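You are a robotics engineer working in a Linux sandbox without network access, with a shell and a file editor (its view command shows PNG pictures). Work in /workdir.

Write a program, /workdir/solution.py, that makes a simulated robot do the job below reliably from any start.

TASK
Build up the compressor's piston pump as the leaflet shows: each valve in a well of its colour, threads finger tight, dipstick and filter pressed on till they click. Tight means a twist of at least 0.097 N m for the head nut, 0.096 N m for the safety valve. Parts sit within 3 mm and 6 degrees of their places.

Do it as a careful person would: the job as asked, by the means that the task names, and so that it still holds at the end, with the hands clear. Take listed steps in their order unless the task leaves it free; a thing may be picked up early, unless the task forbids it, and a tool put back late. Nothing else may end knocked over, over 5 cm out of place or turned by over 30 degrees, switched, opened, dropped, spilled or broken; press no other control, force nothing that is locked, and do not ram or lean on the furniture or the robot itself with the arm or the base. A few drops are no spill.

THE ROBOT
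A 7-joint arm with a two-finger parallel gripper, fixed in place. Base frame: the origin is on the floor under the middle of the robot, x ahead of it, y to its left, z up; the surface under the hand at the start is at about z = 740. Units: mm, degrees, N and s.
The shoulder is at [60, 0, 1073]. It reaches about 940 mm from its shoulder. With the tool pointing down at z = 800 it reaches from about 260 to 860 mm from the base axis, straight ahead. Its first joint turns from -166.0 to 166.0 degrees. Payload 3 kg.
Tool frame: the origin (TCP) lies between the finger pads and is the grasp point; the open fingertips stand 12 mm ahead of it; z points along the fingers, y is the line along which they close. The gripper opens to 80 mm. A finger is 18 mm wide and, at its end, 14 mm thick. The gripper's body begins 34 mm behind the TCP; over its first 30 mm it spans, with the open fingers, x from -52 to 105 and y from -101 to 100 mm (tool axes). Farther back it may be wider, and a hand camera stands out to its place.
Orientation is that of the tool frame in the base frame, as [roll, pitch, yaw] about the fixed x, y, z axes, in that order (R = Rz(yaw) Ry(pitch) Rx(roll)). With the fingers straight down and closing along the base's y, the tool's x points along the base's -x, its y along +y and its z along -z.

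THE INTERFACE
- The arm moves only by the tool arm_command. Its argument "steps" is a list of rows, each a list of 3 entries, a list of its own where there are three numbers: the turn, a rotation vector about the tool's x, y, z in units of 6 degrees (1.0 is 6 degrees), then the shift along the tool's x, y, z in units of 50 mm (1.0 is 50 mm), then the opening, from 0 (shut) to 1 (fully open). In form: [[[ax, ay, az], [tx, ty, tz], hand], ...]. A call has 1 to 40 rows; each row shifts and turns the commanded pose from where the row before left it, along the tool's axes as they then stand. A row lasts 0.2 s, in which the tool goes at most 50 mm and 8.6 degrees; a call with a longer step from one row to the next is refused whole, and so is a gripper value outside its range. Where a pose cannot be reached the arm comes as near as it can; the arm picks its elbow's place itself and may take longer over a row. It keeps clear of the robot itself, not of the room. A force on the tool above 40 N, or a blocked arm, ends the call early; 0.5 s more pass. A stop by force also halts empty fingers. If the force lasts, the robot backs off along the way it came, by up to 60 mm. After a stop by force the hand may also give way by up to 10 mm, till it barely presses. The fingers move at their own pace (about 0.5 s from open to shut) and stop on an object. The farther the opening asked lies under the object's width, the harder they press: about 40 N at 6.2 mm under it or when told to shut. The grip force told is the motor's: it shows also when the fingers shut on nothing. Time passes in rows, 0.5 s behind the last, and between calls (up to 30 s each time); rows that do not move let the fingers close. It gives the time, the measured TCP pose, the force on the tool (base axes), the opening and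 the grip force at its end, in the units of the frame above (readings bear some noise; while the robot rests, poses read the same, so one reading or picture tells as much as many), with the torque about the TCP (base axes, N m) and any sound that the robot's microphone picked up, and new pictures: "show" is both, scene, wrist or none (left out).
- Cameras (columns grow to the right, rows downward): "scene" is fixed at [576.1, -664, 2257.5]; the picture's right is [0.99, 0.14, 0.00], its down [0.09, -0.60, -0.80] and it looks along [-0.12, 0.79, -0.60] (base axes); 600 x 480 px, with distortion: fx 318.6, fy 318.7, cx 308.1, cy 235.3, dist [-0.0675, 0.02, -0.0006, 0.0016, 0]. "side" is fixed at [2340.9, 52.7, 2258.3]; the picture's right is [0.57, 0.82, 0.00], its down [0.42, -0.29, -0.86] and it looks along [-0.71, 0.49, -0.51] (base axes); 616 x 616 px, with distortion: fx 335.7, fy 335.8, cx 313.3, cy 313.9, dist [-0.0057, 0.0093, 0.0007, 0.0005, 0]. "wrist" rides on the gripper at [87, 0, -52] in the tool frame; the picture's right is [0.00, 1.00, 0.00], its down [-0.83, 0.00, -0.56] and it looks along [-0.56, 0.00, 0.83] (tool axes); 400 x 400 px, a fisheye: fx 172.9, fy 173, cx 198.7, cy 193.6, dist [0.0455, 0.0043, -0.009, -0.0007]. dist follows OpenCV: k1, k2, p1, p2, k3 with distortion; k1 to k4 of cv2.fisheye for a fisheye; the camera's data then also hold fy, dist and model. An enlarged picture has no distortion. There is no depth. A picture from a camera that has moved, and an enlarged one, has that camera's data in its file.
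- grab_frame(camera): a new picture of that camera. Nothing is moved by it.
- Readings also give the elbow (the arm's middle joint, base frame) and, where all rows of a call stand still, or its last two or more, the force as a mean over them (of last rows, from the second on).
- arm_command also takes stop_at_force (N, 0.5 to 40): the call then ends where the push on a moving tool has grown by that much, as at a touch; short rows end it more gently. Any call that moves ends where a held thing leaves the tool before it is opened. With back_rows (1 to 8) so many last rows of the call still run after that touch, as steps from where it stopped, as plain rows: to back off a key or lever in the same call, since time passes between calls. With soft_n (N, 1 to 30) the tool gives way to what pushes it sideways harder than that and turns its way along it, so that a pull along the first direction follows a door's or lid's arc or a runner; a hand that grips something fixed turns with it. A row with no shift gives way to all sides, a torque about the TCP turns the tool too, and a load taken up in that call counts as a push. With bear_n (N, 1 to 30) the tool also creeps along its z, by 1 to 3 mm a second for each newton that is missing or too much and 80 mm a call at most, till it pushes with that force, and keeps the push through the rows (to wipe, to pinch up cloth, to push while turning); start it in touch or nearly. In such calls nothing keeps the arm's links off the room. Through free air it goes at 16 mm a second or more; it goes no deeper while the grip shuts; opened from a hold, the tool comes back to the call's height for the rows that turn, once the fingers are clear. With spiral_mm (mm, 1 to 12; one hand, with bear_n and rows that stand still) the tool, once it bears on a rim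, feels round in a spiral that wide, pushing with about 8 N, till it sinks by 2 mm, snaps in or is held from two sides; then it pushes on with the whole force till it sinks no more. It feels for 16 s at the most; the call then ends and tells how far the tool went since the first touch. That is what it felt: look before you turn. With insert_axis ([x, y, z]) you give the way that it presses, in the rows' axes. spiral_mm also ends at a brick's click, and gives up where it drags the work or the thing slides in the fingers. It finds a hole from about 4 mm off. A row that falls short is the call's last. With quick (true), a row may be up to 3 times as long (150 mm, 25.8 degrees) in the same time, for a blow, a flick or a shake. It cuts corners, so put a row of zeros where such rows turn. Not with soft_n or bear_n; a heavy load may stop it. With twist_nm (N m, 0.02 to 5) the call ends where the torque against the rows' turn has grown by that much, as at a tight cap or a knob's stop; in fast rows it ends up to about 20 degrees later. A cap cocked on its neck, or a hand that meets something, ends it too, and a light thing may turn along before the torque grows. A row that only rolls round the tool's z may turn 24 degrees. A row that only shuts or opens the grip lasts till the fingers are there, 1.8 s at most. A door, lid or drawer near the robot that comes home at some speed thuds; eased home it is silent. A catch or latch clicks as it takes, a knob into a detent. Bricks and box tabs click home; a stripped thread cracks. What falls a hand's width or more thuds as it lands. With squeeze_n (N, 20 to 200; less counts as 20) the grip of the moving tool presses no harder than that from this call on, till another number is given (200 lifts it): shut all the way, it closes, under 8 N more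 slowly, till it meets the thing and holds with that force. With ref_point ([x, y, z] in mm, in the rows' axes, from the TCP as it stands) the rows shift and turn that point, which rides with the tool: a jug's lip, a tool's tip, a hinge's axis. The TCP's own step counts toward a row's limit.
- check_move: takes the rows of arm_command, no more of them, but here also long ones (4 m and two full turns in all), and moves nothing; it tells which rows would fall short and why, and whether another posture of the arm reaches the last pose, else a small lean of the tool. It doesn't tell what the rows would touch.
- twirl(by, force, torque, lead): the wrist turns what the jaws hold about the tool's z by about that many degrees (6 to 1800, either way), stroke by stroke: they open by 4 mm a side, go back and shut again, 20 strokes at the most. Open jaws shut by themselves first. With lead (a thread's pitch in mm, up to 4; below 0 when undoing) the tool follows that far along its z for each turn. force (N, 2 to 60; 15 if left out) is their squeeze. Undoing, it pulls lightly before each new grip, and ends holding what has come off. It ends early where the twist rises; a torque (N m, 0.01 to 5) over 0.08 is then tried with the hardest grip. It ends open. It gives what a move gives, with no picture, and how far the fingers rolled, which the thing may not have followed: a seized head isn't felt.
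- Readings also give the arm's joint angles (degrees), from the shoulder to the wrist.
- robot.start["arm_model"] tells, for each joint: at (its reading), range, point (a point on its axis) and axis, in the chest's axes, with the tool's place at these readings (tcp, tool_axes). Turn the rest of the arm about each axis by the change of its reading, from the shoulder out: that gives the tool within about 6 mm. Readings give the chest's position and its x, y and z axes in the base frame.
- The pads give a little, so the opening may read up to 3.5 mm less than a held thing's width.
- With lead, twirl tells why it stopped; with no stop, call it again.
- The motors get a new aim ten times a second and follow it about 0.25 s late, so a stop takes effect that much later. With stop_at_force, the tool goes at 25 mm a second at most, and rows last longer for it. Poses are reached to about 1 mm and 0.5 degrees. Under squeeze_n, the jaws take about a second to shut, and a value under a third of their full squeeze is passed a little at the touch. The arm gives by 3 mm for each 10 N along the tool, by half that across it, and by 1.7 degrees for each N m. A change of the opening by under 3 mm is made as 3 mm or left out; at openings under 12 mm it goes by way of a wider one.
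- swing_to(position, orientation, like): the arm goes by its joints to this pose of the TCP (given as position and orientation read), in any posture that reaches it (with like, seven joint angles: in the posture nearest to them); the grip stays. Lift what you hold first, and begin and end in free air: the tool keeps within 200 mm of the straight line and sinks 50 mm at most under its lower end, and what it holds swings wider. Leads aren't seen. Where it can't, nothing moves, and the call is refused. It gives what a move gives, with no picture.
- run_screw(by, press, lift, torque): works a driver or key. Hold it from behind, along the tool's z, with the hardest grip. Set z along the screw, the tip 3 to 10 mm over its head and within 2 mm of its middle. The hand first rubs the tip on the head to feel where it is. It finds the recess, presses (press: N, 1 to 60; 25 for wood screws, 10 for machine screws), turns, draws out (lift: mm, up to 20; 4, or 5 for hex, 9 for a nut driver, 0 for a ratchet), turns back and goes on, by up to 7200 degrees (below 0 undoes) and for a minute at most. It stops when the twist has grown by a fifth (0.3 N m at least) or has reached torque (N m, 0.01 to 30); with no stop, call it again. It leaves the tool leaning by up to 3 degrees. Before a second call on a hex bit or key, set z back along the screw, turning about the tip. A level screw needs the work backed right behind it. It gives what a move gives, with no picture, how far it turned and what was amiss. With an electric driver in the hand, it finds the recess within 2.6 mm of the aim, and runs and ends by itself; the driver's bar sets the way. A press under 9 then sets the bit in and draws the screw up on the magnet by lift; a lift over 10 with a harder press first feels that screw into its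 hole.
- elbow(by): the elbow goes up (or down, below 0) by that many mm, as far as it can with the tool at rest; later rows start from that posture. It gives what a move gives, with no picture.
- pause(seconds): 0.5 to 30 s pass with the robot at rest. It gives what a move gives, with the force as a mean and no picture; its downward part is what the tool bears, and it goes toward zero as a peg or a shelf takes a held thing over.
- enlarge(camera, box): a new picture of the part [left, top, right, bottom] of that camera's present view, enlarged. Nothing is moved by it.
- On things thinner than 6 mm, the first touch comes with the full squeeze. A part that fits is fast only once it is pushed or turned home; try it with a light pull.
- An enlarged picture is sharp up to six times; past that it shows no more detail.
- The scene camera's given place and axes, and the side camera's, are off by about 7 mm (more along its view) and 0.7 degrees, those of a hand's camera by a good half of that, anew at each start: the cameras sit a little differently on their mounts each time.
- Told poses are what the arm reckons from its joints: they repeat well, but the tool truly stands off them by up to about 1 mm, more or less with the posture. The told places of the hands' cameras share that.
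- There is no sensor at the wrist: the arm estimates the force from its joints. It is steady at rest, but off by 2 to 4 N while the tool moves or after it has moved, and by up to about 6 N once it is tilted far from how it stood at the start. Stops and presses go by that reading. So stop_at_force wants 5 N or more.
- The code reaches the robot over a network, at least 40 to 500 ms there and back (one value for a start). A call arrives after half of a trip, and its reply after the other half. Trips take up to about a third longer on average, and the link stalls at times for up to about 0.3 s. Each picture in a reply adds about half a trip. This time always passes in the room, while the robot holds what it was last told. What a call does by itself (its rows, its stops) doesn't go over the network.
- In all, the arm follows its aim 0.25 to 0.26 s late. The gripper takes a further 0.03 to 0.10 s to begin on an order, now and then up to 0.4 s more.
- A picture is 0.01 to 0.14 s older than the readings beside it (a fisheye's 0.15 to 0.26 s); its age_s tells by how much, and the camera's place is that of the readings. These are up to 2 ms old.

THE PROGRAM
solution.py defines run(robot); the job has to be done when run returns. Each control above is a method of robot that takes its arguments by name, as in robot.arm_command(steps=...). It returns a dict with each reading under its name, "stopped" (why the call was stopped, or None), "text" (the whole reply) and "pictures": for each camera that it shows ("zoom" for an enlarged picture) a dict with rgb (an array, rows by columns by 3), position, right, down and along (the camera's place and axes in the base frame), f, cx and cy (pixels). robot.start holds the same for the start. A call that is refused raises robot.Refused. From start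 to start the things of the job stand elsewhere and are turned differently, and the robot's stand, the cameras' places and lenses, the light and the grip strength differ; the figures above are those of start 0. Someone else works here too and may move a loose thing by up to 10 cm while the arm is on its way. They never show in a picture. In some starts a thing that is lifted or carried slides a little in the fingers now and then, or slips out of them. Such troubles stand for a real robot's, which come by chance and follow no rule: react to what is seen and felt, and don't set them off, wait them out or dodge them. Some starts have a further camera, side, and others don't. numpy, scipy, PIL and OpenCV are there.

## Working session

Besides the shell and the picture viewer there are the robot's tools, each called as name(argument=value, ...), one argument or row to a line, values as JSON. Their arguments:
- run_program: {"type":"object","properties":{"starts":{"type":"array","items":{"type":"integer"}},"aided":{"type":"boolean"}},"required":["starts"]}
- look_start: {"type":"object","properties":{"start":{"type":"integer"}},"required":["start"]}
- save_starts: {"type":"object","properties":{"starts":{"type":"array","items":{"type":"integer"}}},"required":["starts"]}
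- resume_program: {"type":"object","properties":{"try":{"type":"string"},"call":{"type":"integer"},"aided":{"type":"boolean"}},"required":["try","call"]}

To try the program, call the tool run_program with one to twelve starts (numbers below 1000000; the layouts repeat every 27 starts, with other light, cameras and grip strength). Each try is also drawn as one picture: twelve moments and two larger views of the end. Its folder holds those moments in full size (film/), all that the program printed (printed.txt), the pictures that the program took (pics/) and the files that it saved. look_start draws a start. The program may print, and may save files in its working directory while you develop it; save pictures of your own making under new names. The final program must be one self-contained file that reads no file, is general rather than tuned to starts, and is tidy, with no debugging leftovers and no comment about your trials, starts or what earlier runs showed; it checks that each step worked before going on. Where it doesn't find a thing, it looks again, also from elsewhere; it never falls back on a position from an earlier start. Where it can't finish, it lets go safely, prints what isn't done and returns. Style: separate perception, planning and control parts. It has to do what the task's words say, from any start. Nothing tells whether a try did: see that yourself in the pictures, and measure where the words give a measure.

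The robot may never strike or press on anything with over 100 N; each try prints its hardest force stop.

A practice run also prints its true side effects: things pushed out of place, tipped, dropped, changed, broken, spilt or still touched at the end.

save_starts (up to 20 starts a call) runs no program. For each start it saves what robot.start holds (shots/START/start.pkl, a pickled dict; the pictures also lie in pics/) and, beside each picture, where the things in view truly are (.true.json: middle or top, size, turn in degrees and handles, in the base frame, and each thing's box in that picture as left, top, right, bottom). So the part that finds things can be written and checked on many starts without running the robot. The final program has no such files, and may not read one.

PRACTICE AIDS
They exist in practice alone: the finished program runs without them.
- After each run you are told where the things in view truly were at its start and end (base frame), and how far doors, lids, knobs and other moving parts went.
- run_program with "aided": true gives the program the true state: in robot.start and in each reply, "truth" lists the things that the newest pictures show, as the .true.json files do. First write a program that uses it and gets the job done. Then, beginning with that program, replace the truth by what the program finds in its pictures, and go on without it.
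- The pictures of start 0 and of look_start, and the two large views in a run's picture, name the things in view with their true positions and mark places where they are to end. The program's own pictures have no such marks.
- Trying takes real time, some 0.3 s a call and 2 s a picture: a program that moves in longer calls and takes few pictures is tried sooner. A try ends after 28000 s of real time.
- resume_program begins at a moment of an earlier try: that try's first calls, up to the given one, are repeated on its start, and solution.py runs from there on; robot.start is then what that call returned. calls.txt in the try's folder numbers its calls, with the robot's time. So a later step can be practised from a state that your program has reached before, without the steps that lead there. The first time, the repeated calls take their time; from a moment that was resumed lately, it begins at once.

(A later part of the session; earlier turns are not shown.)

run_program(
  starts=[50,41,51,53,54,55,58,59,60,61,62,63],
  aided=true,
)

```text
start 50: the program ran to its end; ended at 2935 s after 1440 calls; force stops 0; side effects: none; picture: runs/049_start50/film.png
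truly, at the start (base frame, mm): copper gasket middle [64.0, 561.0, 755.0], turned -43.0 degrees; valve plate middle [285.0, 670.0, 745.0], turned 30.0 degrees; delivery valve middle [373.0, 313.0, 747.0], turned -77.0 degrees; delivery valve middle [404.0, 209.0, 747.0], turned 133.0 degrees; intake valve middle [618.0, 305.0, 747.0], turned -76.0 degrees; intake valve middle [327.0, 355.0, 747.0], turned 124.0 degrees; head gasket middle [129.0, 632.0, 755.0], turned -43.0 degrees; cylinder head middle [711.0, 344.0, 767.0], turned 116.0 degrees; pleated element middle [495.0, 70.0, 751.0], turned -149.0 degrees; pump dipstick middle [1.0, 532.0, 750.0], turned -155.0 degrees; safety valve middle [192.0, 704.0, 793.0], turned -45.0 degrees; filter base middle [505.0, 365.0, 749.0], turned 110.0 degrees; filter cover middle [565.0, 135.0, 754.0], turned -176.0 degrees
truly, at the end (base frame, mm): copper gasket middle [354.0, 494.0, 853.0], turned -45.0 degrees; valve plate middle [353.0, 495.0, 858.0], turned -45.0 degrees; delivery valve middle [330.0, 501.0, 864.0], turned -66.0 degrees; delivery valve middle [358.0, 472.0, 864.0], turned 123.0 degrees; intake valve middle [348.0, 519.0, 864.0], turned -8.0 degrees; intake valve middle [376.0, 490.0, 864.0], turned 138.0 degrees; head gasket middle [354.0, 495.0, 864.0], turned -45.0 degrees; cylinder head middle [354.0, 495.0, 892.0], turned -45.0 degrees; pleated element middle [343.0, 507.0, 923.0], turned -119.0 degrees; head nut middle [301.0, 521.0, 896.0], turned 90.0 degrees; head nut middle [403.0, 472.0, 896.0], turned 173.0 degrees; head nut middle [380.0, 442.0, 896.0], turned -165.0 degrees; pump dipstick middle [422.0, 426.0, 798.0], turned -86.0 degrees; safety valve middle [371.0, 478.0, 918.0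], turned -105.0 degrees; filter base middle [342.0, 507.0, 916.0], turned 175.0 degrees; filter cover middle [342.0, 507.0, 926.0], turned -119.0 degrees
The blue valve: injected.
The red valve: injected.
The red valve: injected.
The red valve: it slipped out of the fingers.
The red valve: it is not where it was.
The red valve: it has slid too far in the fingers.
The head gasket: it slipped out of the fingers.
The cylinder head: injected.
The head nut: injected.
The head nut: it is not where it was.
The head nut: injected.
The safety valve: injected.
The filter base: injected.
The filter element: injected.
The filter cover: injected.
cpu 761 s, 1440 calls

start 41: the program ran to its end; ended at 2247 s after 1058 calls; force stops 12, the hardest at 63 N; side effects: none; picture: runs/049_start41/film.png
truly, at the start (base frame, mm): copper gasket middle [311.0, 494.0, 755.0], turned -97.0 degrees; valve plate middle [553.0, 720.0, 745.0], turned 10.0 degrees; delivery valve middle [298.0, -22.0, 747.0], turned -120.0 degrees; delivery valve middle [633.0, -120.0, 747.0], turned 165.0 degrees; intake valve middle [289.0, 54.0, 747.0], turned -126.0 degrees; intake valve middle [553.0, -267.0, 747.0], turned 6.0 degrees; head gasket middle [407.0, 482.0, 755.0], turned -97.0 degrees; cylinder head middle [344.0, 211.0, 767.0], turned -27.0 degrees; pleated element middle [381.0, -177.0, 751.0], turned -35.0 degrees; head nut middle [384.0, 380.0, 745.0], turned 14.0 degrees; pump dipstick middle [335.0, 661.0, 750.0], turned 157.0 degrees; safety valve middle [506.0, 620.0, 793.0], turned -79.0 degrees; filter base middle [666.0, 205.0, 749.0], turned 178.0 degrees; filter cover middle [565.0, -99.0, 754.0], turned -83.0 degrees
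truly, at the end (base frame, mm): copper gasket middle [500.0, 200.0, 853.0], turned -90.0 degrees; valve plate middle [500.0, 200.0, 859.0], turned -90.0 degrees; delivery valve middle [488.0, 220.0, 864.0], turned -129.0 degrees; delivery valve middle [488.0, 179.0, 864.0], turned 171.0 degrees; intake valve middle [512.0, 179.0, 864.0], turned -90.0 degrees; intake valve middle [513.0, 220.0, 864.0], turned -164.0 degrees; head gasket middle [500.0, 201.0, 864.0], turned -90.0 degrees; cylinder head middle [500.0, 200.0, 892.0], turned -90.0 degrees; pleated element middle [381.0, -177.0, 751.0], turned -35.0 degrees; head nut middle [481.0, 256.0, 896.0], turned -54.0 degrees; head nut middle [519.0, 251.0, 896.0], turned 38.0 degrees; pump dipstick middle [500.0, 103.0, 798.0], turned -54.0 degrees; safety valve middle [500.0, 176.0, 922.0], turned 77.0 degrees; filter base middle [666.0, 205.0, 749.0], turned 178.0 degrees; filter cover middle [565.0, -99.0, 754.0], turned -83.0 degrees; drilled block middle [535.0, 626.0, 760.0], turned -79.0 degrees
the fingers.
The safety valve: the arm did not get through: stopped in row 4: the force on the tool passed its limit at 62 N (the readings are from after the stop); the commanded pose is now the measured one.
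The safety valve: the arm did not get through: stopped in row 4: the force on the tool passed its limit at 62 N (the readings are from after the stop); the commanded pose is now the measured one.
The safety valve: the arm did not get through: stopped in row 4: the force on the tool passed its limit at 52 N (the readings are from after the stop); the commanded pose is now the measured one.
The safety valve: the arm did not get through: stopped in row 3: the force on the tool passed its limit at 47 N (the readings are from after the stop); the commanded pose is now the measured one.
The safety valve: the arm did not get through: stopped in row 4: the force on the tool passed its limit at 57 N (the readings are from after the stop); the commanded pose is now the measured one.
The safety valve: the arm did not get through: stopped in row 3: the force on the tool passed its limit at 49 N (the readings are from after the stop); the commanded pose is now the measured one.
The safety valve: the arm did not get through: stopped in row 3: the force on the tool passed its limit at 49 N (the readings are from after the stop); the commanded pose is now the measured one.
The safety valve: the arm did not get through: stopped in row 3: the force on the tool passed its limit at 48 N (the readings are from after the stop); the commanded pose is now the measured one.
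The safety valve: the arm did not get through: stopped in row 4: the force on the tool passed its limit at 49 N (the readings are from after the stop); the commanded pose is now the measured one.
The safety valve: the arm did not get through: stopped in row 3: the force on the tool passed its limit at 49 N (the readings are from after the stop); the commanded pose is now the measured one.
The safety valve: the arm did not get through: stopped in row 3: the force on the tool passed its limit at 63 N (the readings are from after the stop); the commanded pose is now the measured one.
The safety valve: the arm did not get through: stopped in row 3: the force on the tool passed its limit at 49 N (the readings are from after the stop); the commanded pose is now the measured one.
Stopped: the safety valve could not be fitted.
Not done: safety valve, filter base, filter element, filter cover
cpu 613 s, 1058 calls

start 51: the program ran to its end; ended at 3398 s after 1554 calls; force stops 0; side effects: none; picture: runs/049_start51/film.png
truly, at the start (base frame, mm): copper gasket middle [383.0, 242.0, 755.0], turned -45.0 degrees; valve plate middle [573.0, 413.0, 745.0], turned -160.0 degrees; delivery valve middle [587.0, 103.0, 747.0], turned -41.0 degrees; delivery valve middle [697.0, -84.0, 747.0], turned -13.0 degrees; intake valve middle [821.0, -164.0, 747.0], turned 166.0 degrees; intake valve middle [614.0, 41.0, 747.0], turned 175.0 degrees; head gasket middle [451.0, 310.0, 755.0], turned -45.0 degrees; cylinder head middle [808.0, 2.0, 767.0], turned 157.0 degrees; pleated element middle [932.0, 104.0, 751.0], turned 61.0 degrees; head nut middle [270.0, 294.0, 745.0], turned -11.0 degrees; head nut middle [800.0, 273.0, 745.0], turned 2.0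 degrees; pump dipstick middle [539.0, 22.0, 750.0], turned -82.0 degrees; safety valve middle [311.0, 407.0, 793.0], turned -25.0 degrees; filter base middle [836.0, -243.0, 749.0], turned -62.0 degrees; filter cover middle [917.0, -139.0, 754.0], turned 54.0 degrees
truly, at the end (base frame, mm): copper gasket middle [671.0, 177.0, 853.0], turned -45.0 degrees; valve plate middle [672.0, 177.0, 859.0], turned -45.0 degrees; delivery valve middle [678.0, 154.0, 864.0], turned -38.0 degrees; delivery valve middle [649.0, 182.0, 864.0], turned -17.0 degrees; intake valve middle [667.0, 200.0, 864.0], turned -155.0 degrees; intake valve middle [695.0, 171.0, 864.0], turned -139.0 degrees; head gasket middle [672.0, 177.0, 864.0], turned -45.0 degrees; cylinder head middle [672.0, 177.0, 892.0], turned -45.0 degrees; pleated element middle [953.0, 104.0, 751.0], turned 47.0 degrees; head nut middle [649.0, 227.0, 896.0], turned 102.0 degrees; head nut middle [619.0, 203.0, 896.0], turned 58.0 degrees; head nut middle [698.0, 124.0, 896.0], turned -18.0 degrees; head nut middle [721.0, 154.0, 896.0], turned 150.0 degrees; pump dipstick middle [740.0, 108.0, 798.0], turned -78.0 degrees; safety valve middle [689.0, 160.0, 918.0], turned 120.0 degrees; filter base middle [660.0, 189.0, 916.0], turned 14.0 degrees
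The filter cover: it is not where it was.
The copper gasket: injected.
The copper gasket: it slipped out of the fingers.
The copper gasket: it slipped out of the fingers.
The copper gasket: it slipped out of the fingers.
The cylinder head: it is not where it was.
The head nut: injected.
The safety valve: injected.
The filter element: the hand cannot get at it.
The filter element: the hand cannot get at it.
The filter element: the hand cannot get at it.
The filter element: the hand cannot get at it.
The filter element: the hand cannot get at it.
The filter element: the hand cannot get at it.
Stopped: too many calls.
Not done: filter element, filter cover
cpu 3224 s, 1554 calls

start 53: the program ran to its end; ended at 2210 s after 914 calls; force stops 3, the hardest at 109 N; side effects: none; picture: runs/049_start53/film.png
truly, at the start (base frame, mm): copper gasket middle [36.0, 575.0, 755.0], turned -56.0 degrees; valve plate middle [174.0, 459.0, 745.0], turned 61.0 degrees; delivery valve middle [573.0, 491.0, 747.0], turned 82.0 degrees; delivery valve middle [452.0, 200.0, 747.0], turned 168.0 degrees; intake valve middle [716.0, 347.0, 747.0], turned 54.0 degrees; intake valve middle [361.0, 172.0, 747.0], turned -165.0 degrees; head gasket middle [115.0, 629.0, 755.0], turned -56.0 degrees; cylinder head middle [474.0, 333.0, 767.0], turned 106.0 degrees; pleated element middle [208.0, 367.0, 751.0], turned -12.0 degrees; head nut middle [280.0, 373.0, 745.0], turned 6.0 degrees; head nut middle [321.0, 365.0, 745.0], turned -180.0 degrees; pump dipstick middle [223.0, 674.0, 750.0], turned -134.0 degrees; safety valve middle [85.0, 827.0, 793.0], turned -29.0 degrees; filter base middle [495.0, 553.0, 749.0], turned 3.0 degrees; filter cover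 middle [598.0, 218.0, 754.0], turned 156.0 degrees; gasket rest middle [76.0, 602.0, 747.0], turned -56.0 degrees
truly, at the end (base frame, mm): copper gasket middle [354.0, 495.0, 853.0], turned -45.0 degrees; valve plate middle [354.0, 495.0, 859.0], turned -45.0 degrees; delivery valve middle [332.0, 501.0, 864.0], turned 84.0 degrees; delivery valve middle [360.0, 473.0, 864.0], turned -167.0 degrees; intake valve middle [349.0, 519.0, 864.0], turned 95.0 degrees; intake valve middle [377.0, 490.0, 864.0], turned -134.0 degrees; head gasket middle [354.0, 495.0, 864.0], turned -45.0 degrees; cylinder head middle [368.0, 468.0, 907.0], turned 32.0 degrees; pleated element middle [208.0, 367.0, 751.0], turned -12.0 degrees; head nut middle [231.0, 415.0, 745.0], turned 2.0 degrees; head nut middle [280.0, 373.0, 745.0], turned 6.0 degrees; head nut middle [321.0, 365.0, 745.0], turned -180.0 degrees; pump dipstick middle [422.0, 427.0, 798.0], turned -12.0 degrees; safety valve middle [85.0, 827.0, 793.0], turned -29.0 degrees; filter base middle [495.0, 553.0, 749.0], turned 3.0 degrees; filter cover middle [598.0, 218.0, 754.0], turned 156.0 degrees
The valve plate: injected.
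The blue valve: injected.
The red valve: injected.
The red valve: injected.
The head gasket: injected.
The cylinder head: injected.
The cylinder head: the arm did not get through: stopped in row 7: the force on the tool passed its limit at 45 N (the readings are from after the stop); the commanded pose is now the measured one.
The cylinder head: the arm did not get through: stopped in row 5: the force on the tool passed its limit at 109 N (the readings are from after the stop); the commanded pose is now the measured one.
The cylinder head: the hand cannot get at it.
Stopped: too many calls.
Not done: cylinder head, head nut, head nut, head nut, head nut, safety valve, filter base, filter element, filter cover
cpu 1586 s, 914 calls

start 54: the program ran to its end; ended at 1408 s after 773 calls; force stops 0; side effects: none; picture: runs/049_start54/film.png
truly, at the start (base frame, mm): copper gasket middle [88.0, 481.0, 755.0], turned -46.0 degrees; valve plate middle [317.0, 739.0, 745.0], turned -150.0 degrees; delivery valve middle [257.0, 482.0, 747.0], turned -173.0 degrees; delivery valve middle [758.0, 172.0, 747.0], turned 129.0 degrees; intake valve middle [566.0, 274.0, 747.0], turned -20.0 degrees; intake valve middle [302.0, 253.0, 747.0], turned 45.0 degrees; head gasket middle [157.0, 548.0, 755.0], turned -46.0 degrees; cylinder head middle [615.0, 148.0, 767.0], turned -135.0 degrees; pleated element middle [487.0, 229.0, 751.0], turned 71.0 degrees; head nut middle [330.0, 349.0, 745.0], turned 162.0 degrees; head nut middle [362.0, 249.0, 745.0], turned -137.0 degrees; head nut middle [552.0, 453.0, 745.0], turned -147.0 degrees; pump dipstick middle [-29.0, 677.0, 750.0], turned 128.0 degrees; safety valve middle [117.0, 704.0, 793.0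], turned -28.0 degrees; filter base middle [726.0, 67.0, 749.0], turned 106.0 degrees; filter cover middle [752.0, 304.0, 754.0], turned -50.0 degrees
truly, at the end (base frame, mm): copper gasket middle [424.0, 424.0, 853.0], turned -45.0 degrees; valve plate middle [425.0, 424.0, 859.0], turned -45.0 degrees; head gasket middle [424.0, 424.0, 864.0], turned -45.0 degrees; cylinder head middle [425.0, 424.0, 892.0], turned -45.0 degrees; pleated element middle [487.0, 229.0, 751.0], turned 71.0 degrees; head nut middle [392.0, 461.0, 896.0], turned -75.0 degrees; head nut middle [362.0, 249.0, 745.0], turned -137.0 degrees; head nut middle [450.0, 371.0, 896.0], turned -101.0 degrees; head nut middle [402.0, 474.0, 903.0], turned 51.0 degrees; pump dipstick middle [493.0, 356.0, 798.0], turned -41.0 degrees; safety valve middle [117.0, 704.0, 793.0], turned -28.0 degrees; filter base middle [726.0, 67.0, 749.0], turned 106.0 degrees; filter cover middle [752.0, 304.0, 754.0], turned -50.0 degrees; leaflet middle [682.0, 608.0, 873.0], turned -47.0 degrees; gasket rest middle [122.0, 515.0, 747.0], turned -46.0 degrees
The valve plate: it slipped out of the fingers.
The red valve: injected.
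The red valve: it cannot be made out between the fingers.
The red valve: it cannot be made out between the fingers.
The head nut: injected.
The head nut: injected.
The head nut: there is no room to turn it.
The head nut: there is no room to turn it.
The head nut: there is no room to turn it.
The head nut: there is no room to turn it.
The head nut: there is no room to turn it.
The head nut: there is no room to turn it.
The head nut: there is no room to turn it.
The head nut: there is no room to turn it.
The head nut: there is no room to turn it.
The head nut: there is no room to turn it.
The head nut: there is no room to turn it.
The head nut: there is no room to turn it.
The head nut: there is no room to turn it.
The head nut: there is no room to turn it.
The head nut: there is no room to turn it.
The head nut: there is no room to turn it.
The head nut: there is no room to turn it.
The head nut: there is no room to turn it.
The head nut: there is no room to turn it.
The head nut: there is no room to turn it.
The head nut: there is no room to turn it.
The head nut: there is no room to turn it.
The head nut: there is no room to turn it.
The head nut: there is no room to turn it.
The head nut: there is no room to turn it.
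The head nut: there is no room to turn it.
The head nut: there is no room to turn it.
The head nut: there is no room to turn it.
Stopped: the head nut could not be fitted.
Not done: head nut, head nut, head nut, safety valve, filter base, filter element, filter cover
cpu 183 s, 773 calls

start 55: the program ran to its end; ended at 3278 s after 1497 calls; force stops 0; side effects: twin nut1 on the floor; picture: runs/049_start55/film.png
truly, at the start (base frame, mm): copper gasket middle [160.0, 421.0, 755.0], turned -46.0 degrees; valve plate middle [422.0, 560.0, 745.0], turned 44.0 degrees; delivery valve middle [497.0, 506.0, 747.0], turned -76.0 degrees; delivery valve middle [654.0, -47.0, 747.0], turned 171.0 degrees; intake valve middle [379.0, 276.0, 747.0], turned 132.0 degrees; intake valve middle [844.0, 275.0, 747.0], turned 31.0 degrees; head gasket middle [229.0, 489.0, 755.0], turned -46.0 degrees; cylinder head middle [659.0, 43.0, 767.0], turned -44.0 degrees; pleated element middle [721.0, 118.0, 751.0], turned 21.0 degrees; head nut middle [557.0, 182.0, 745.0], turned -176.0 degrees; head nut middle [418.0, 320.0, 745.0], turned -105.0 degrees; head nut middle [337.0, 498.0, 745.0], turned 144.0 degrees; head nut middle [604.0, 392.0, 745.0], turned 147.0 degrees; pump dipstick middle [341.0, 584.0, 750.0], turned -59.0 degrees; safety valve middle [95.0, 548.0, 793.0], turned -63.0 degrees; filter base middle [467.0, 184.0, 749.0], turned 80.0 degrees
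truly, at the end (base frame, mm): copper gasket middle [495.0, 354.0, 853.0], turned -45.0 degrees; valve plate middle [495.0, 354.0, 859.0], turned -45.0 degrees; delivery valve middle [473.0, 359.0, 864.0], turned 103.0 degrees; intake valve middle [518.0, 348.0, 864.0], turned 118.0 degrees; intake valve middle [490.0, 377.0, 864.0], turned 59.0 degrees; head gasket middle [495.0, 353.0, 864.0], turned -45.0 degrees; cylinder head middle [495.0, 354.0, 892.0], turned -45.0 degrees; pleated element middle [721.0, 118.0, 751.0], turned 21.0 degrees; head nut middle [521.0, 301.0, 896.0], turned -39.0 degrees; head nut middle [56.0, -655.0, 6.0], turned 162.0 degrees; head nut middle [442.0, 380.0, 896.0], turned 149.0 degrees; head nut middle [472.0, 403.0, 896.0], turned 102.0 degrees; pump dipstick middle [563.0, 285.0, 798.0], turned -108.0 degrees; safety valve middle [95.0, 548.0, 793.0], turned -63.0 degrees; filter base middle [467.0, 184.0, 749.0], turned 80.0 degrees; filter cover middle [662.0, 235.0, 754.0], turned 113.0 degrees
The head nut: it slipped out of the fingers.
The copper gasket: injected.
The dipstick: it slipped out of the fingers.
The blue valve: injected.
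The blue valve: injected.
The red valve: injected.
The head gasket: injected.
The head nut: it slipped out of the fingers.
The head nut: the hand cannot get at it.
The head nut: the hand cannot get at it.
Stopped: too many calls.
Not done: head nut, safety valve, filter base, filter element, filter cover
cpu 1296 s, 1497 calls

start 58: the program ran to its end; ended at 2516 s after 1050 calls; force stops 1, the hardest at 40 N; side effects: none; picture: runs/049_start58/film.png
truly, at the start (base frame, mm): copper gasket middle [163.0, 572.0, 755.0], turned -54.0 degrees; valve plate middle [306.0, 418.0, 745.0], turned 134.0 degrees; delivery valve middle [649.0, 485.0, 747.0], turned -148.0 degrees; delivery valve middle [640.0, 255.0, 747.0], turned 115.0 degrees; intake valve middle [674.0, 213.0, 747.0], turned -172.0 degrees; intake valve middle [447.0, 299.0, 747.0], turned 88.0 degrees; head gasket middle [240.0, 628.0, 755.0], turned -54.0 degrees; cylinder head middle [775.0, 307.0, 767.0], turned 141.0 degrees; pleated element middle [543.0, 321.0, 751.0], turned -136.0 degrees; head nut middle [496.0, 722.0, 745.0], turned -10.0 degrees; head nut middle [417.0, 445.0, 745.0], turned -112.0 degrees; head nut middle [620.0, 155.0, 745.0], turned 137.0 degrees; head nut middle [404.0, 342.0, 745.0], turned 166.0 degrees; pump dipstick middle [443.0, 693.0, 750.0], turned -146.0 degrees; safety valve middle [245.0, 780.0, 793.0], turned -29.0 degrees; filter base middle [698.0, 434.0, 749.0], turned -168.0 degrees
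truly, at the end (base frame, mm): copper gasket middle [495.0, 495.0, 853.0], turned -45.0 degrees; valve plate middle [495.0, 495.0, 858.0], turned -45.0 degrees; delivery valve middle [473.0, 500.0, 864.0], turned -70.0 degrees; delivery valve middle [501.0, 472.0, 864.0], turned 120.0 degrees; intake valve middle [491.0, 518.0, 864.0], turned -3.0 degrees; intake valve middle [519.0, 489.0, 864.0], turned 91.0 degrees; head gasket middle [494.0, 495.0, 864.0], turned -45.0 degrees; cylinder head middle [494.0, 496.0, 892.0], turned -45.0 degrees; pleated element middle [543.0, 321.0, 751.0], turned -136.0 degrees; head nut middle [544.0, 473.0, 896.0], turned 116.0 degrees; head nut middle [521.0, 442.0, 896.0], turned 19.0 degrees; head nut middle [472.0, 545.0, 896.0], turned -145.0 degrees; head nut middle [442.0, 521.0, 896.0], turned -97.0 degrees; pump dipstick middle [563.0, 427.0, 798.0], turned -56.0 degrees; safety valve middle [95.0, 695.0, 748.0], turned -150.0 degrees; filter base middle [698.0, 434.0, 749.0], turned -168.0 degrees
The copper gasket: injected.
The valve plate: injected.
The blue valve: injected.
The blue valve: injected.
The red valve: injected.
The red valve: it is not where it was.
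The head gasket: injected.
The cylinder head: injected.
The safety valve: injected.
The safety valve: a pose is out of reach.
The safety valve: a pose is out of reach.
The safety valve: a pose is out of reach.
The safety valve: a pose is out of reach.
Stopped: the safety valve could not be fitted.
Not done: safety valve, filter base, filter element, filter cover
cpu 944 s, 1050 calls

start 59: the program ran to its end; ended at 3456 s after 1595 calls; force stops 0; side effects: none; picture: runs/049_start59/film.png
truly, at the start (base frame, mm): copper gasket middle [295.0, 338.0, 755.0], turned -43.0 degrees; valve plate middle [401.0, 687.0, 745.0], turned -25.0 degrees; delivery valve middle [423.0, 189.0, 747.0], turned 133.0 degrees; delivery valve middle [844.0, 247.0, 747.0], turned 179.0 degrees; intake valve middle [555.0, 67.0, 747.0], turned 155.0 degrees; intake valve middle [671.0, -119.0, 747.0], turned 62.0 degrees; head gasket middle [361.0, 408.0, 755.0], turned -43.0 degrees; cylinder head middle [774.0, 139.0, 767.0], turned 19.0 degrees; pleated element middle [711.0, -28.0, 751.0], turned 166.0 degrees; head nut middle [422.0, 253.0, 745.0], turned 10.0 degrees; head nut middle [368.0, 516.0, 745.0], turned -154.0 degrees; head nut middle [587.0, 38.0, 745.0], turned 9.0 degrees; pump dipstick middle [437.0, 555.0, 750.0], turned 104.0 degrees; safety valve middle [142.0, 461.0, 793.0], turned -74.0 degrees; filter base middle [678.0, 374.0, 749.0], turned -153.0 degrees; filter cover middle [791.0, -120.0, 754.0], turned -96.0 degrees
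truly, at the end (base frame, mm): copper gasket middle [566.0, 283.0, 853.0], turned -44.0 degrees; valve plate middle [566.0, 283.0, 859.0], turned -45.0 degrees; delivery valve middle [543.0, 289.0, 864.0], turned -75.0 degrees; delivery valve middle [572.0, 260.0, 864.0], turned 130.0 degrees; intake valve middle [561.0, 306.0, 864.0], turned 173.0 degrees; intake valve middle [589.0, 278.0, 864.0], turned 126.0 degrees; head gasket middle [565.0, 284.0, 864.0], turned -45.0 degrees; cylinder head middle [566.0, 283.0, 892.0], turned -45.0 degrees; pleated element middle [711.0, -28.0, 751.0], turned 166.0 degrees; head nut middle [513.0, 309.0, 896.0], turned 129.0 degrees; head nut middle [540.0, 387.0, 751.0], turned -74.0 degrees; head nut middle [543.0, 332.0, 896.0], turned 38.0 degrees; head nut middle [592.0, 230.0, 896.0], turned 142.0 degrees; pump dipstick middle [634.0, 214.0, 798.0], turned -102.0 degrees; safety valve middle [142.0, 461.0, 793.0], turned -74.0 degrees; filter base middle [675.0, 422.0, 749.0], turned -119.0 degrees
The copper gasket: injected.
The copper gasket: it is not where it was.
The blue valve: injected.
The red valve: injected.
The red valve: it slipped out of the fingers.
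The red valve: it cannot be made out between the fingers.
The red valve: injected.
The head gasket: injected.
The head gasket: it slipped out of the fingers.
The cylinder head: injected.
The head nut: injected.
The head nut: the hand cannot get at it.
The head nut: the hand cannot get at it.
Stopped: too many calls.
Not done: head nut, safety valve, filter base, filter element, filter cover
cpu 1639 s, 1595 calls

start 60: the program ran to its end; ended at 2874 s after 1357 calls; force stops 3, the hardest at 40 N; side effects: none; picture: runs/049_start60/film.png
truly, at the start (base frame, mm): copper gasket middle [163.0, 626.0, 755.0], turned -32.0 degrees; valve plate middle [23.0, 731.0, 745.0], turned 118.0 degrees; delivery valve middle [428.0, 383.0, 747.0], turned 125.0 degrees; delivery valve middle [758.0, 284.0, 747.0], turned -27.0 degrees; intake valve middle [567.0, 453.0, 747.0], turned 119.0 degrees; intake valve middle [468.0, 335.0, 747.0], turned -81.0 degrees; head gasket middle [213.0, 708.0, 755.0], turned -32.0 degrees; cylinder head middle [753.0, 385.0, 767.0], turned -119.0 degrees; pleated element middle [578.0, 588.0, 751.0], turned 116.0 degrees; head nut middle [258.0, 464.0, 745.0], turned 108.0 degrees; head nut middle [268.0, 594.0, 745.0], turned -164.0 degrees; head nut middle [487.0, 635.0, 745.0], turned 8.0 degrees; head nut middle [496.0, 279.0, 745.0], turned -5.0 degrees; pump dipstick middle [341.0, 775.0, 750.0], turned 152.0 degrees; safety valve middle [265.0, 794.0, 793.0], turned -14.0 degrees; filter base middle [602.0, 144.0, 749.0], turned -72.0 degrees
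truly, at the end (base frame, mm): copper gasket middle [424.0, 566.0, 853.0], turned -45.0 degrees; valve plate middle [424.0, 565.0, 859.0], turned -45.0 degrees; delivery valve middle [401.0, 571.0, 864.0], turned -20.0 degrees; delivery valve middle [429.0, 542.0, 864.0], turned -21.0 degrees; intake valve middle [418.0, 588.0, 864.0], turned 156.0 degrees; intake valve middle [447.0, 560.0, 864.0], turned -49.0 degrees; head gasket middle [424.0, 565.0, 864.0], turned -45.0 degrees; cylinder head middle [424.0, 566.0, 892.0], turned -45.0 degrees; pleated element middle [643.0, 396.0, 751.0], turned 101.0 degrees; head nut middle [386.0, 594.0, 896.0], turned 158.0 degrees; head nut middle [371.0, 592.0, 903.0], turned 9.0 degrees; head nut middle [401.0, 615.0, 896.0], turned -157.0 degrees; head nut middle [450.0, 513.0, 896.0], turned 134.0 degrees; pump dipstick middle [493.0, 497.0, 798.0], turned -50.0 degrees; safety valve middle [265.0, 794.0, 793.0], turned -14.0 degrees; filter base middle [602.0, 144.0, 749.0], turned -72.0 degrees
The filter element: it slipped out of the fingers.
The copper gasket: injected.
The valve plate: something is in the way of the fingers.
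The valve plate: injected.
The blue valve: injected.
The blue valve: injected.
The red valve: injected.
The red valve: injected.
The head gasket: injected.
The cylinder head: it slipped out of the fingers.
The cylinder head: the arm did not get through: stopped in row 1: the force on the tool passed its limit at 40 N (the readings are from after the stop); the commanded pose is now the measured one.
The head nut: injected.
The head nut: injected.
The head nut: there is no room to turn it.
The head nut: there is no room to turn it.
The head nut: there is no room to turn it.
The head nut: there is no room to turn it.
The head nut: there is no room to turn it.
The head nut: there is no room to turn it.
The head nut: there is no room to turn it.
The head nut: there is no room to turn it.
The head nut: there is no room to turn it.
The head nut: there is no room to turn it.
The head nut: there is no room to turn it.
The head nut: there is no room to turn it.
The head nut: there is no room to turn it.
The head nut: there is no room to turn it.
The head nut: there is no room to turn it.
The head nut: there is no room to turn it.
The head nut: there is no room to turn it.
The head nut: there is no room to turn it.
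The head nut: there is no room to turn it.
The head nut: there is no room to turn it.
The head nut: there is no room to turn it.
The head nut: there is no room to turn it.
The head nut: there is no room to turn it.
The head nut: there is no room to turn it.
The head nut: there is no room to turn it.
The head nut: there is no room to turn it.
The head nut: there is no room to turn it.
The head nut: there is no room to turn it.
Stopped: the head nut could not be fitted.
Not done: head nut, head nut, safety valve, filter base, filter element, filter cover
cpu 651 s, 1357 calls

start 61: the program ran to its end; ended at 2522 s after 1015 calls; force stops 0; side effects: none; picture: runs/049_start61/film.png
truly, at the start (base frame, mm): copper gasket middle [106.0, 400.0, 755.0], turned -37.0 degrees; valve plate middle [286.0, 560.0, 745.0], turned -47.0 degrees; delivery valve middle [459.0, 186.0, 747.0], turned 130.0 degrees; delivery valve middle [582.0, 119.0, 747.0], turned -2.0 degrees; intake valve middle [383.0, 240.0, 747.0], turned 128.0 degrees; intake valve middle [653.0, -47.0, 747.0], turned 25.0 degrees; head gasket middle [164.0, 477.0, 755.0], turned -37.0 degrees; cylinder head middle [729.0, 196.0, 767.0], turned -173.0 degrees; pleated element middle [329.0, 216.0, 751.0], turned -53.0 degrees; head nut middle [282.0, 445.0, 745.0], turned 40.0 degrees; head nut middle [444.0, 573.0, 745.0], turned 78.0 degrees; head nut middle [298.0, 258.0, 745.0], turned 64.0 degrees; head nut middle [596.0, 171.0, 745.0], turned -170.0 degrees; pump dipstick middle [70.0, 642.0, 750.0], turned 50.0 degrees; safety valve middle [163.0, 658.0, 793.0], turned -54.0 degrees; filter base middle [600.0, 285.0, 749.0], turned 41.0 degrees
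truly, at the end (base frame, mm): copper gasket middle [424.0, 354.0, 853.0], turned -45.0 degrees; valve plate middle [424.0, 353.0, 859.0], turned -45.0 degrees; delivery valve middle [430.0, 330.0, 864.0], turned 121.0 degrees; delivery valve middle [402.0, 358.0, 864.0], turned 52.0 degrees; intake valve middle [447.0, 348.0, 864.0], turned 148.0 degrees; intake valve middle [419.0, 376.0, 864.0], turned 40.0 degrees; head gasket middle [425.0, 353.0, 864.0], turned -45.0 degrees; cylinder head middle [424.0, 354.0, 892.0], turned -45.0 degrees; pleated element middle [413.0, 366.0, 923.0], turned -54.0 degrees; head nut middle [450.0, 301.0, 896.0], turned -97.0 degrees; head nut middle [371.0, 380.0, 896.0], turned -91.0 degrees; head nut middle [474.0, 331.0, 896.0], turned 121.0 degrees; head nut middle [401.0, 403.0, 896.0], turned -18.0 degrees; pump dipstick middle [493.0, 285.0, 798.0], turned 168.0 degrees; safety valve middle [441.0, 337.0, 918.0], turned -149.0 degrees; filter base middle [412.0, 366.0, 916.0], turned 7.0 degrees
The dipstick: injected.
The blue valve: injected.
The blue valve: it slipped out of the fingers.
The blue valve: it cannot be made out between the fingers.
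The red valve: injected.
The red valve: it is not where it was.
The head nut: injected.
The safety valve: injected.
The safety valve: it slipped out of the fingers.
The filter base: injected.
cpu 355 s, 1015 calls

start 62: the program ran to its end; ended at 2563 s after 1266 calls; force stops 1, the hardest at 40 N; side effects: none; picture: runs/049_start62/film.png
truly, at the start (base frame, mm): copper gasket middle [-6.0, 560.0, 755.0], turned -45.0 degrees; valve plate middle [161.0, 735.0, 745.0], turned -102.0 degrees; delivery valve middle [141.0, 499.0, 747.0], turned -22.0 degrees; delivery valve middle [446.0, 203.0, 747.0], turned 5.0 degrees; intake valve middle [472.0, 309.0, 747.0], turned 37.0 degrees; intake valve middle [499.0, 164.0, 747.0], turned 108.0 degrees; head gasket middle [62.0, 628.0, 755.0], turned -45.0 degrees; cylinder head middle [603.0, 387.0, 767.0], turned -37.0 degrees; pleated element middle [168.0, 374.0, 751.0], turned 103.0 degrees; head nut middle [286.0, 303.0, 745.0], turned 62.0 degrees; head nut middle [364.0, 318.0, 745.0], turned -26.0 degrees; head nut middle [308.0, 200.0, 745.0], turned -56.0 degrees; pump dipstick middle [170.0, 590.0, 750.0], turned -174.0 degrees; safety valve middle [-8.0, 716.0, 793.0], turned -44.0 degrees; filter base middle [455.0, 419.0, 749.0], turned 15.0 degrees; filter cover middle [394.0, 251.0, 754.0], turned 155.0 degrees
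truly, at the end (base frame, mm): copper gasket middle [282.0, 495.0, 853.0], turned -45.0 degrees; valve plate middle [283.0, 495.0, 858.0], turned -44.0 degrees; delivery valve middle [289.0, 472.0, 864.0], turned 11.0 degrees; delivery valve middle [260.0, 500.0, 864.0], turned 3.0 degrees; intake valve middle [306.0, 490.0, 864.0], turned 72.0 degrees; intake valve middle [277.0, 518.0, 864.0], turned 78.0 degrees; head gasket middle [283.0, 495.0, 864.0], turned -44.0 degrees; cylinder head middle [283.0, 495.0, 892.0], turned -45.0 degrees; pleated element middle [272.0, 507.0, 923.0], turned 88.0 degrees; head nut middle [260.0, 544.0, 896.0], turned 78.0 degrees; head nut middle [332.0, 472.0, 896.0], turned -132.0 degrees; head nut middle [230.0, 521.0, 896.0], turned 100.0 degrees; head nut middle [309.0, 442.0, 896.0], turned 16.0 degrees; pump dipstick middle [351.0, 426.0, 798.0], turned 8.0 degrees; safety valve middle [300.0, 478.0, 918.0], turned 75.0 degrees; filter base middle [271.0, 507.0, 916.0], turned -36.0 degrees
The copper gasket: injected.
The dipstick: injected.
The blue valve: injected.
The red valve: it is not where it was.
The head gasket: injected.
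The cylinder head: injected.
The head nut: injected.
The head nut: injected.
The head nut: injected.
The safety valve: injected.
The safety valve: the fingers did not get it.
The safety valve: the fingers did not get it.
The filter base: it is not where it was.
The filter cover: injected.
cpu 530 s, 1266 calls

start 63: the program ran to its end; ended at 2157 s after 1016 calls; force stops 0; side effects: none; picture: runs/049_start63/film.png
truly, at the start (base frame, mm): copper gasket middle [28.0, 562.0, 755.0], turned -58.0 degrees; valve plate middle [309.0, 667.0, 745.0], turned 161.0 degrees; delivery valve middle [546.0, 121.0, 747.0], turned 167.0 degrees; delivery valve middle [410.0, 172.0, 747.0], turned -5.0 degrees; intake valve middle [484.0, 495.0, 747.0], turned 33.0 degrees; intake valve middle [315.0, 372.0, 747.0], turned -135.0 degrees; head gasket middle [109.0, 613.0, 755.0], turned -58.0 degrees; cylinder head middle [579.0, 35.0, 767.0], turned 27.0 degrees; pleated element middle [575.0, 352.0, 751.0], turned -44.0 degrees; head nut middle [430.0, 258.0, 745.0], turned 139.0 degrees; head nut middle [447.0, 336.0, 745.0], turned 115.0 degrees; pump dipstick middle [234.0, 516.0, 753.0], turned -75.0 degrees; safety valve middle [165.0, 749.0, 793.0], turned -44.0 degrees; filter base middle [483.0, 584.0, 749.0], turned -125.0 degrees; filter cover middle [528.0, 410.0, 754.0], turned -4.0 degrees; gasket rest middle [69.0, 588.0, 747.0], turned -58.0 degrees
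truly, at the end (base frame, mm): copper gasket middle [354.0, 495.0, 853.0], turned -45.0 degrees; valve plate middle [354.0, 496.0, 859.0], turned -45.0 degrees; head gasket middle [353.0, 495.0, 864.0], turned -45.0 degrees; cylinder head middle [354.0, 496.0, 892.0], turned -45.0 degrees; pleated element middle [575.0, 352.0, 751.0], turned -44.0 degrees; head nut middle [331.0, 545.0, 896.0], turned -114.0 degrees; head nut middle [380.0, 442.0, 896.0], turned 15.0 degrees; head nut middle [300.0, 521.0, 896.0], turned 153.0 degrees; pump dipstick middle [422.0, 427.0, 798.0], turned -169.0 degrees; safety valve middle [165.0, 749.0, 793.0], turned -44.0 degrees; filter base middle [483.0, 584.0, 749.0], turned -125.0 degrees; filter cover middle [528.0, 410.0, 754.0], turned -4.0 degrees
The copper gasket: injected.
The copper gasket: it slipped out of the fingers.
The copper gasket: it slipped out of the fingers.
The copper gasket: it slipped out of the fingers.
The copper gasket: it slipped out of the fingers.
The copper gasket: it slipped out of the fingers.
The dipstick: injected.
The blue valve: it is not where it was.
The head gasket: injected.
The cylinder head: injected.
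The head nut: injected.
The head nut: injected.
The head nut: injected.
Stopped: no head nut was found.
Not done: head nut, safety valve, filter base, filter element, filter cover
cpu 286 s, 1016 calls
```

```bash
cd /workdir; grep -n -i "element" runs/049_start51/diag.txt | cut -c1-170 | head -40; echo; grep -n -A14 "STEP filter base" runs/049_start51/diag.txt | cut -c1-200
```

```text
34:[62 57s]   seen filter element 0.92 0.87 [931. 106. 751.]
48:[84 97s] moving filter element r 877 None cpu 6
49:[84 97s] STEP filter element 0 calls
389:[874 1700s] moving filter element r 877 None cpu 5
393:[888 1760s]   seen filter element 0.92 0.87 [926.  94. 751.]
394:[895 1773s]   stray filter element 0.76 [927.5  92.4 751. ] tilt 0 ('true', [928.0, 92.0, 751.0], 0)
396:[895 1773s] moving filter element r 872 None cpu 5
400:[909 1838s]   seen filter element 0.89 0.90 [931.  95. 751.]
401:[916 1851s]   stray filter element 0.74 [931.4  94.1 752. ] tilt 1 ('true', [933.0, 95.0, 751.0], 0)
403:[916 1851s] moving filter element r 876 None cpu 6
407:[930 1916s]   seen filter element 0.90 0.89 [933.  96. 751.]
408:[937 1929s]   stray filter element 0.86 [934.5  95.  751. ] tilt 0 ('true', [935.0, 95.0, 751.0], 0)
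410:[937 1929s] moving filter element r 880 None cpu 7
414:[949 1984s]   seen filter element 0.85 0.86 [939. 102. 751.]
415:[956 1997s]   stray filter element 0.77 [941.2 101.4 751.8] tilt 1 ('true', [942.0, 102.0, 751.0], 0)
417:[956 1997s] moving filter element r 887 None cpu 5
421:[968 2051s]   seen filter element 0.83 0.77 [949. 106. 751.]
422:[969 2051s]   doubt filter element 0.55 0.05 [1157. -210.  751.]
423:[969 2051s]   stray filter element 0.05 [1160.2 -207.   751. ] tilt 0 ('true', [952.0, 105.0, 751.0], 0)
424:[976 2066s]   stray filter element 0.56 [951.  105.3 751. ] tilt 0 ('true', [952.0, 105.0, 751.0], 0)
426:[976 2066s] moving filter element r 897 None cpu 5
430:[980 2103s]   seen filter element 0.82 0.83 [949. 105. 751.]
431:[981 2103s]   doubt filter element 0.55 0.07 [1160. -210.  751.]
432:[981 2103s]   stray filter element 0.07 [1157.  -211.8  751. ] tilt 0 ('true', [952.0, 105.0, 751.0], 0)
433:[988 2118s]   stray filter element 0.64 [951.  104.6 752.3] tilt 1 ('true', [952.0, 105.0, 751.0], 0)
435:[988 2118s] moving filter element r 897 None cpu 5
439:[1000 2173s]   seen filter element 0.81 0.74 [951. 105. 751.]
440:[1001 2173s]   doubt filter element 0.56 0.07 [1156. -213.  751.]
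441:[1001 2173s]   stray filter element 0.07 [1153.3 -214.6  751. ] tilt 0 ('true', [953.0, 104.0, 751.0], 0)
442:[1008 2188s]   stray filter element 0.76 [952.5 104.4 751.5] tilt 0 ('true', [953.0, 104.0, 751.0], 0)
444:[1008 2188s] moving filter element r 899 None cpu 5
448:[1012 2225s]   seen filter element 0.84 0.82 [950. 104. 751.]
449:[1013 2225s]   doubt filter element 0.55 0.06 [1160. -212.  751.]
450:[1013 2225s]   stray filter element 0.06 [1160.5 -207.4  751. ] tilt 0 ('true', [953.0, 104.0, 751.0], 0)
451:[1020 2240s]   stray filter element 0.76 [952.7 104.1 751.9] tilt 0 ('true', [953.0, 104.0, 751.0], 0)
453:[1020 2240s] moving filter element r 899 None cpu 5
457:[1024 2276s]   seen filter element 0.83 0.84 [950. 105. 751.]
458:[1025 2276s]   doubt filter element 0.55 0.06 [1156. -210.  751.]
459:[1025 2276s]   stray filter element 0.06 [1154.5 -214.6  751. ] tilt 0 ('true', [953.0, 104.0, 751.0], 0)
460:[1032 2291s]   stray filter element 0.76 [952.2 104.1 751.9] tilt 1 ('true', [953.0, 104.0, 751.0], 0)

47:[84 97s] STEP filter base 13 calls
48-[84 97s] moving filter element r 877 None cpu 6
49-[84 97s] STEP filter element 0 calls
50-[84 97s] moving filter cover r 868 lean 30 [ 0.  0. 15.] w 50 roll 0 skew 0 rake 0 floor 1.5 cpu 3
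51-[88 113s]    !! take Missing('it is not where it was')
52-[88 113s]    lost at [ 917. -138.  754.] pump frame [396. -51. -98.]
53-[93 119s]   doubt filter cover 0.93 0.32 [ 726. -140.  754.]
54-[94 119s]   seen filter cover 0.92 0.67 [ 915. -139.  754.]
55-[95 119s]   doubt filter cover 0.90 0.34 [ 720. -140.  765.]
56-[96 119s]   doubt filter cover 0.88 0.31 [1199. -168.  765.]
57-[97 119s]   doubt filter cover 0.87 0.32 [1181. -165.  765.]
58-[98 119s]   seen filter cover 0.83 0.62 [ 885. -133.  754.]
59-[99 119s]   seen filter cover 0.77 0.52 [1012. -480.  754.]
60-[100 119s]   doubt filter cover 0.76 0.06 [1063. -306.  754.]
61-[100 119s]   stray filter cover 0.06 [1036.  -337.4  754. ] tilt 180 ('true', [917.0, -139.0, 754.0], 0)
--
388:[874 1700s] STEP filter base 32 calls
389-[874 1700s] moving filter element r 877 None cpu 5
390-[874 1700s] NUDGE ('top', array([-5., -5., 28.]), 37, array([ -74., -107.,    0.])) cpu 21
391-[883 1753s]     dragged [([-2.0, -0.0, 6.0], ''), ([1.0, 0.0, 1.0], ''), ([-0.0, 1.0, 2.0], '')]
392-[883 1753s]    lost at [879.  30. 751.] pump frame [ 251.   42. -101.]
393-[888 1760s]   seen filter element 0.92 0.87 [926.  94. 751.]
394-[895 1773s]   stray filter element 0.76 [927.5  92.4 751. ] tilt 0 ('true', [928.0, 92.0, 751.0], 0)
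395-[895 1773s] searched; lacks [] cpu 4
396-[895 1773s] moving filter element r 872 None cpu 5
397-[895 1773s] NUDGE ('top', array([-5., -3., 31.]), 31, array([-106.,  -75.,    0.])) cpu 44
398-[904 1830s]     dragged [([1.0, 2.0, 7.0], ''), ([1.0, 1.0, 3.0], ''), ([1.0, 1.0, 2.0], '')]
399-[904 1830s]    lost at [853.  40. 751.] pump frame [ 226.   31. -101.]
400-[909 1838s]   seen filter element 0.89 0.90 [931.  95. 751.]
401-[916 1851s]   stray filter element 0.74 [931.4  94.1 752. ] tilt 1 ('true', [933.0, 95.0, 751.0], 0)
402-[916 1851s] searched; lacks [] cpu 4
```

```bash
cd /workdir; grep -v "held\|tight\|carried" runs/049_start41/diag.txt | awk '/SAFETY/{f=1} f' | cut -c1-190 | head -40; cat dev/lg.py; cat dev/sc.py
```

```text
[833 1758s] SAFETY VALVE direct r 764 lean 0 [ 0.  0. 24.] w 17 roll 0 skew 0 rake 0 floor 12.0 cpu 3
[837 1768s]    !! take Missing('it is not where it was')
[837 1768s]    lost at [505. 621. 793.] pump frame [-421.    6.  -59.]
[842 1774s]   seen safety valve 0.93 0.72 [441. 610. 749.]
[843 1774s]   seen safety valve 0.83 0.68 [451. 597. 793.]
[844 1774s]   seen safety valve 0.80 0.74 [455. 608. 762.]
[845 1774s]   doubt safety valve 0.64 0.16 [360. 498. 749.]
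[846 1774s]   doubt safety valve 0.60 0.10 [413. 442. 762.]
[846 1774s]   stray safety valve 0.10 [415.9 438.9 761.9] tilt 0 ('true', [443.0, 609.0, 748.0], 90)
[847 1774s]   doubt safety valve 0.57 0.16 [354. 529. 793.]
[848 1774s]   doubt safety valve 0.57 0.14 [364. 487. 762.]
[848 1774s]   stray safety valve 0.14 [360.7 490.3 748.6] tilt 90 ('true', [443.0, 609.0, 748.0], 90)
[855 1791s]   block [535. 627. 760.] -79 ([535.0, 626.0, 760.0], -79.0)
[855 1791s]   stray safety valve 0.56 [441.  608.8 748.6] tilt 90 ('true', [443.0, 609.0, 748.0], 90)
[855 1791s] searched; lacks [] cpu 8
[855 1791s] SAFETY VALVE direct r 700 lean 90 [ 0.  0. 21.] w 17 roll 0 skew -30 rake 0 floor 1.5 cpu 1
[863 1807s]     took ag 0.81 off [ 0.1  0.1 -0.8] op 18.2
[863 1807s]     way (50, [25, 33, 48, 48, 49, 52, 157, 213, 224, 213, 203, 203, 231, 231, 231, 231, 231]) cpu 1.0
[865 1820s] INJECT safety valve row 47 height 232
[865 1820s]    !! carry Lost('injected')
[866 1821s]    lost at [432. 173. 972.] pump frame [ 27. -68. 120.]
[871 1826s]   seen safety valve 0.91 0.62 [422. 147. 749.]
[872 1826s]   seen safety valve 0.80 0.63 [423. 132. 762.]
[873 1826s]   seen safety valve 0.79 0.67 [424. 136. 793.]
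[874 1826s]   doubt safety valve 0.68 0.00 [492.  94. 793.]
[874 1826s]   stray safety valve 0.00 [508.6  95.3 792.9] tilt 0 ('true', [425.0, 148.0, 748.0], 90)
[881 1840s]   block [535. 627. 760.] -79 []
[881 1840s]   stray safety valve 0.64 [424.8 148.8 748.6] tilt 90 ('true', [425.0, 148.0, 748.0], 90)
[881 1840s] searched; lacks [] cpu 7
[881 1840s] moving safety valve r 403 None cpu 1
[881 1840s] NUDGE ('top', array([-4.,  2., 23.]), 23, array([-84.,  99.,   0.])) cpu 39
[890 1897s]     dragged [([0.0, -3.0, 8.0], ''), ([3.0, -4.0, -2.0], ''), ([3.0, -4.0, -2.0], '')]
[890 1897s]    lost at [366. 218. 749.] pump frame [ -19. -133. -104.]
[895 1903s]   seen safety valve 0.92 0.72 [420. 144. 749.]
[896 1903s]   seen safety valve 0.83 0.77 [415. 134. 762.]
[897 1903s]   seen safety valve 0.79 0.72 [449. 156. 793.]
[898 1903s]   seen safety valve 0.77 0.68 [412. 143. 793.]
[899 1903s]   doubt safety valve 0.64 0.00 [488.  96. 793.]
[899 1903s]   stray safety valve 0.00 [496.  101.3 792.9] tilt 0 ('true', [424.0, 147.0, 748.0], 90)
[906 1918s]   block [535. 627. 760.] -79 []
"lg.py run a b : calls"
from lib import *
def lg(r,a,b):
    log=rawlog(r)
    for n in range(a,min(b+1,len(log))):
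        e=log[n]; R=e.get('reply')
        if R is None: print(n,e['name'],'REFUSED',e['refused'][:100]); continue
        if 'position' not in R: print(n,e['name']); continue
        print(n,e['name'][:5],len(e['args'].get('steps',[])),f"{R['clock']:.1f}",R['position'],np.round(R['orientation']).astype(int),np.round(R['ft_force']).astype(int),R['ft_torque'][2],'op',R['opening'],R['finger_force'],R.get('heard') or '',(R['stopped'] or '')[:50])
    return log
if __name__=='__main__': lg(sys.argv[1],int(sys.argv[2]),int(sys.argv[3]))
"scene of a run at a call, with what is fitted"
from lib import *
import time
KN={k.name:k for k in BENCH_KINDS}
def at(r,n):
    log=pickle.load(open(rundir(r)+'/log.pkl','rb')); sc=Scene()
    d=[v for e in log[:n+1] for k,v in e.get('tags',[]) if k=='scene'][-1]
    sc.pump=Body(PUMP,Pose(*d['pump'])); sc.fixtures.append(sc.pump); sc.level=sc.pump.pose.p[2]-DECK_HEIGHT
    for m,p,R in d['things']:
        if m in KN: sc.add(Thing(KN[m].shape,Pose(p,R),KN[m]))
        elif m=='block2': sc.fixtures.append(Body(BLOCK,Pose(p,R)))
    sc.bench=np.unpackbits(d['bench']).reshape(1000,1000); steps=leaflet_steps()
    while sc.lacks(steps[0].kind):
        s=steps.pop(0); sc.fitted.append(Thing(s.kind.shape,sc.pump.pose@Pose(s.seat),s.kind))
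    return sc,Planner(Kinematics(log[0]['reply']),sc),steps
def gs(g): return f'lean {Pose(axes=g.pose.R@fingers_down(0).T).tilt:.0f} {g.pose.p} w {g.width} roll {g.roll} skew {g.skew} rake {g.rake} floor {g.floor}'
def why(pl,tool,opening,part,least=1.2):
    skin=hand_skin(opening); pts=tool@skin; sc=pl.scene
    if np.min(pts[:,2]-np.where(skin[:,2]>-7,-1,2.5))<sc.level: return 'floor'
    nm=lambda b:[n for n,v in globals().items() if v is b.shape][:1]
    for b in sc.bodies(part):
        d=b.distance(pts)
        if d.min()<least: return f'{nm(b)}@{skin[d.argmin()].round()}'
    a=pl.kinematics.posture(tool)
    if a is None: return 'reach'
    if pl.kinematics.ascent(tool) is None: return 'ascent'
    w=pl.kinematics.wrist_skin(a)
    for b in sc.bodies(part):
        if b.distance(w).min()<3: return f'wrist {nm(b)}'
    if sc.covers(tool.p[None],tool@CAMERA[0].pose.p,part)[0]: return 'sight'
    return 'ok'
def explain(pl,part,choices,top=12):
    import collections; C=collections.Counter(); W=pl.ways(part,choices)
    for cost,g,guises in W:
        for gu in guises:
            tool=g.at(gu); r=part.room(tool@hand_skin(g.opening),2)
            C['self' if r<0.5 else why(pl,tool,g.opening,part).split('@')[0]]+=1
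    print(len(W),'ways',C.most_common(top))
def bad(f):
    import plan
    s,k,pose=pickle.load(open(f,'rb')); sc,pl=plan.scene_of(s); steps=leaflet_steps()
    for st in steps[:k]:
        P=sc.of_kind(st.kind); P[0].pose=sc.pump.pose@Pose(st.seat); sc.fitted.append(P[0]); sc.loose.remove(P[0])
    part=sc.of_kind(steps[k].kind)[0]; part.pose=Pose(*pose); return sc,pl,part,steps[k]
```

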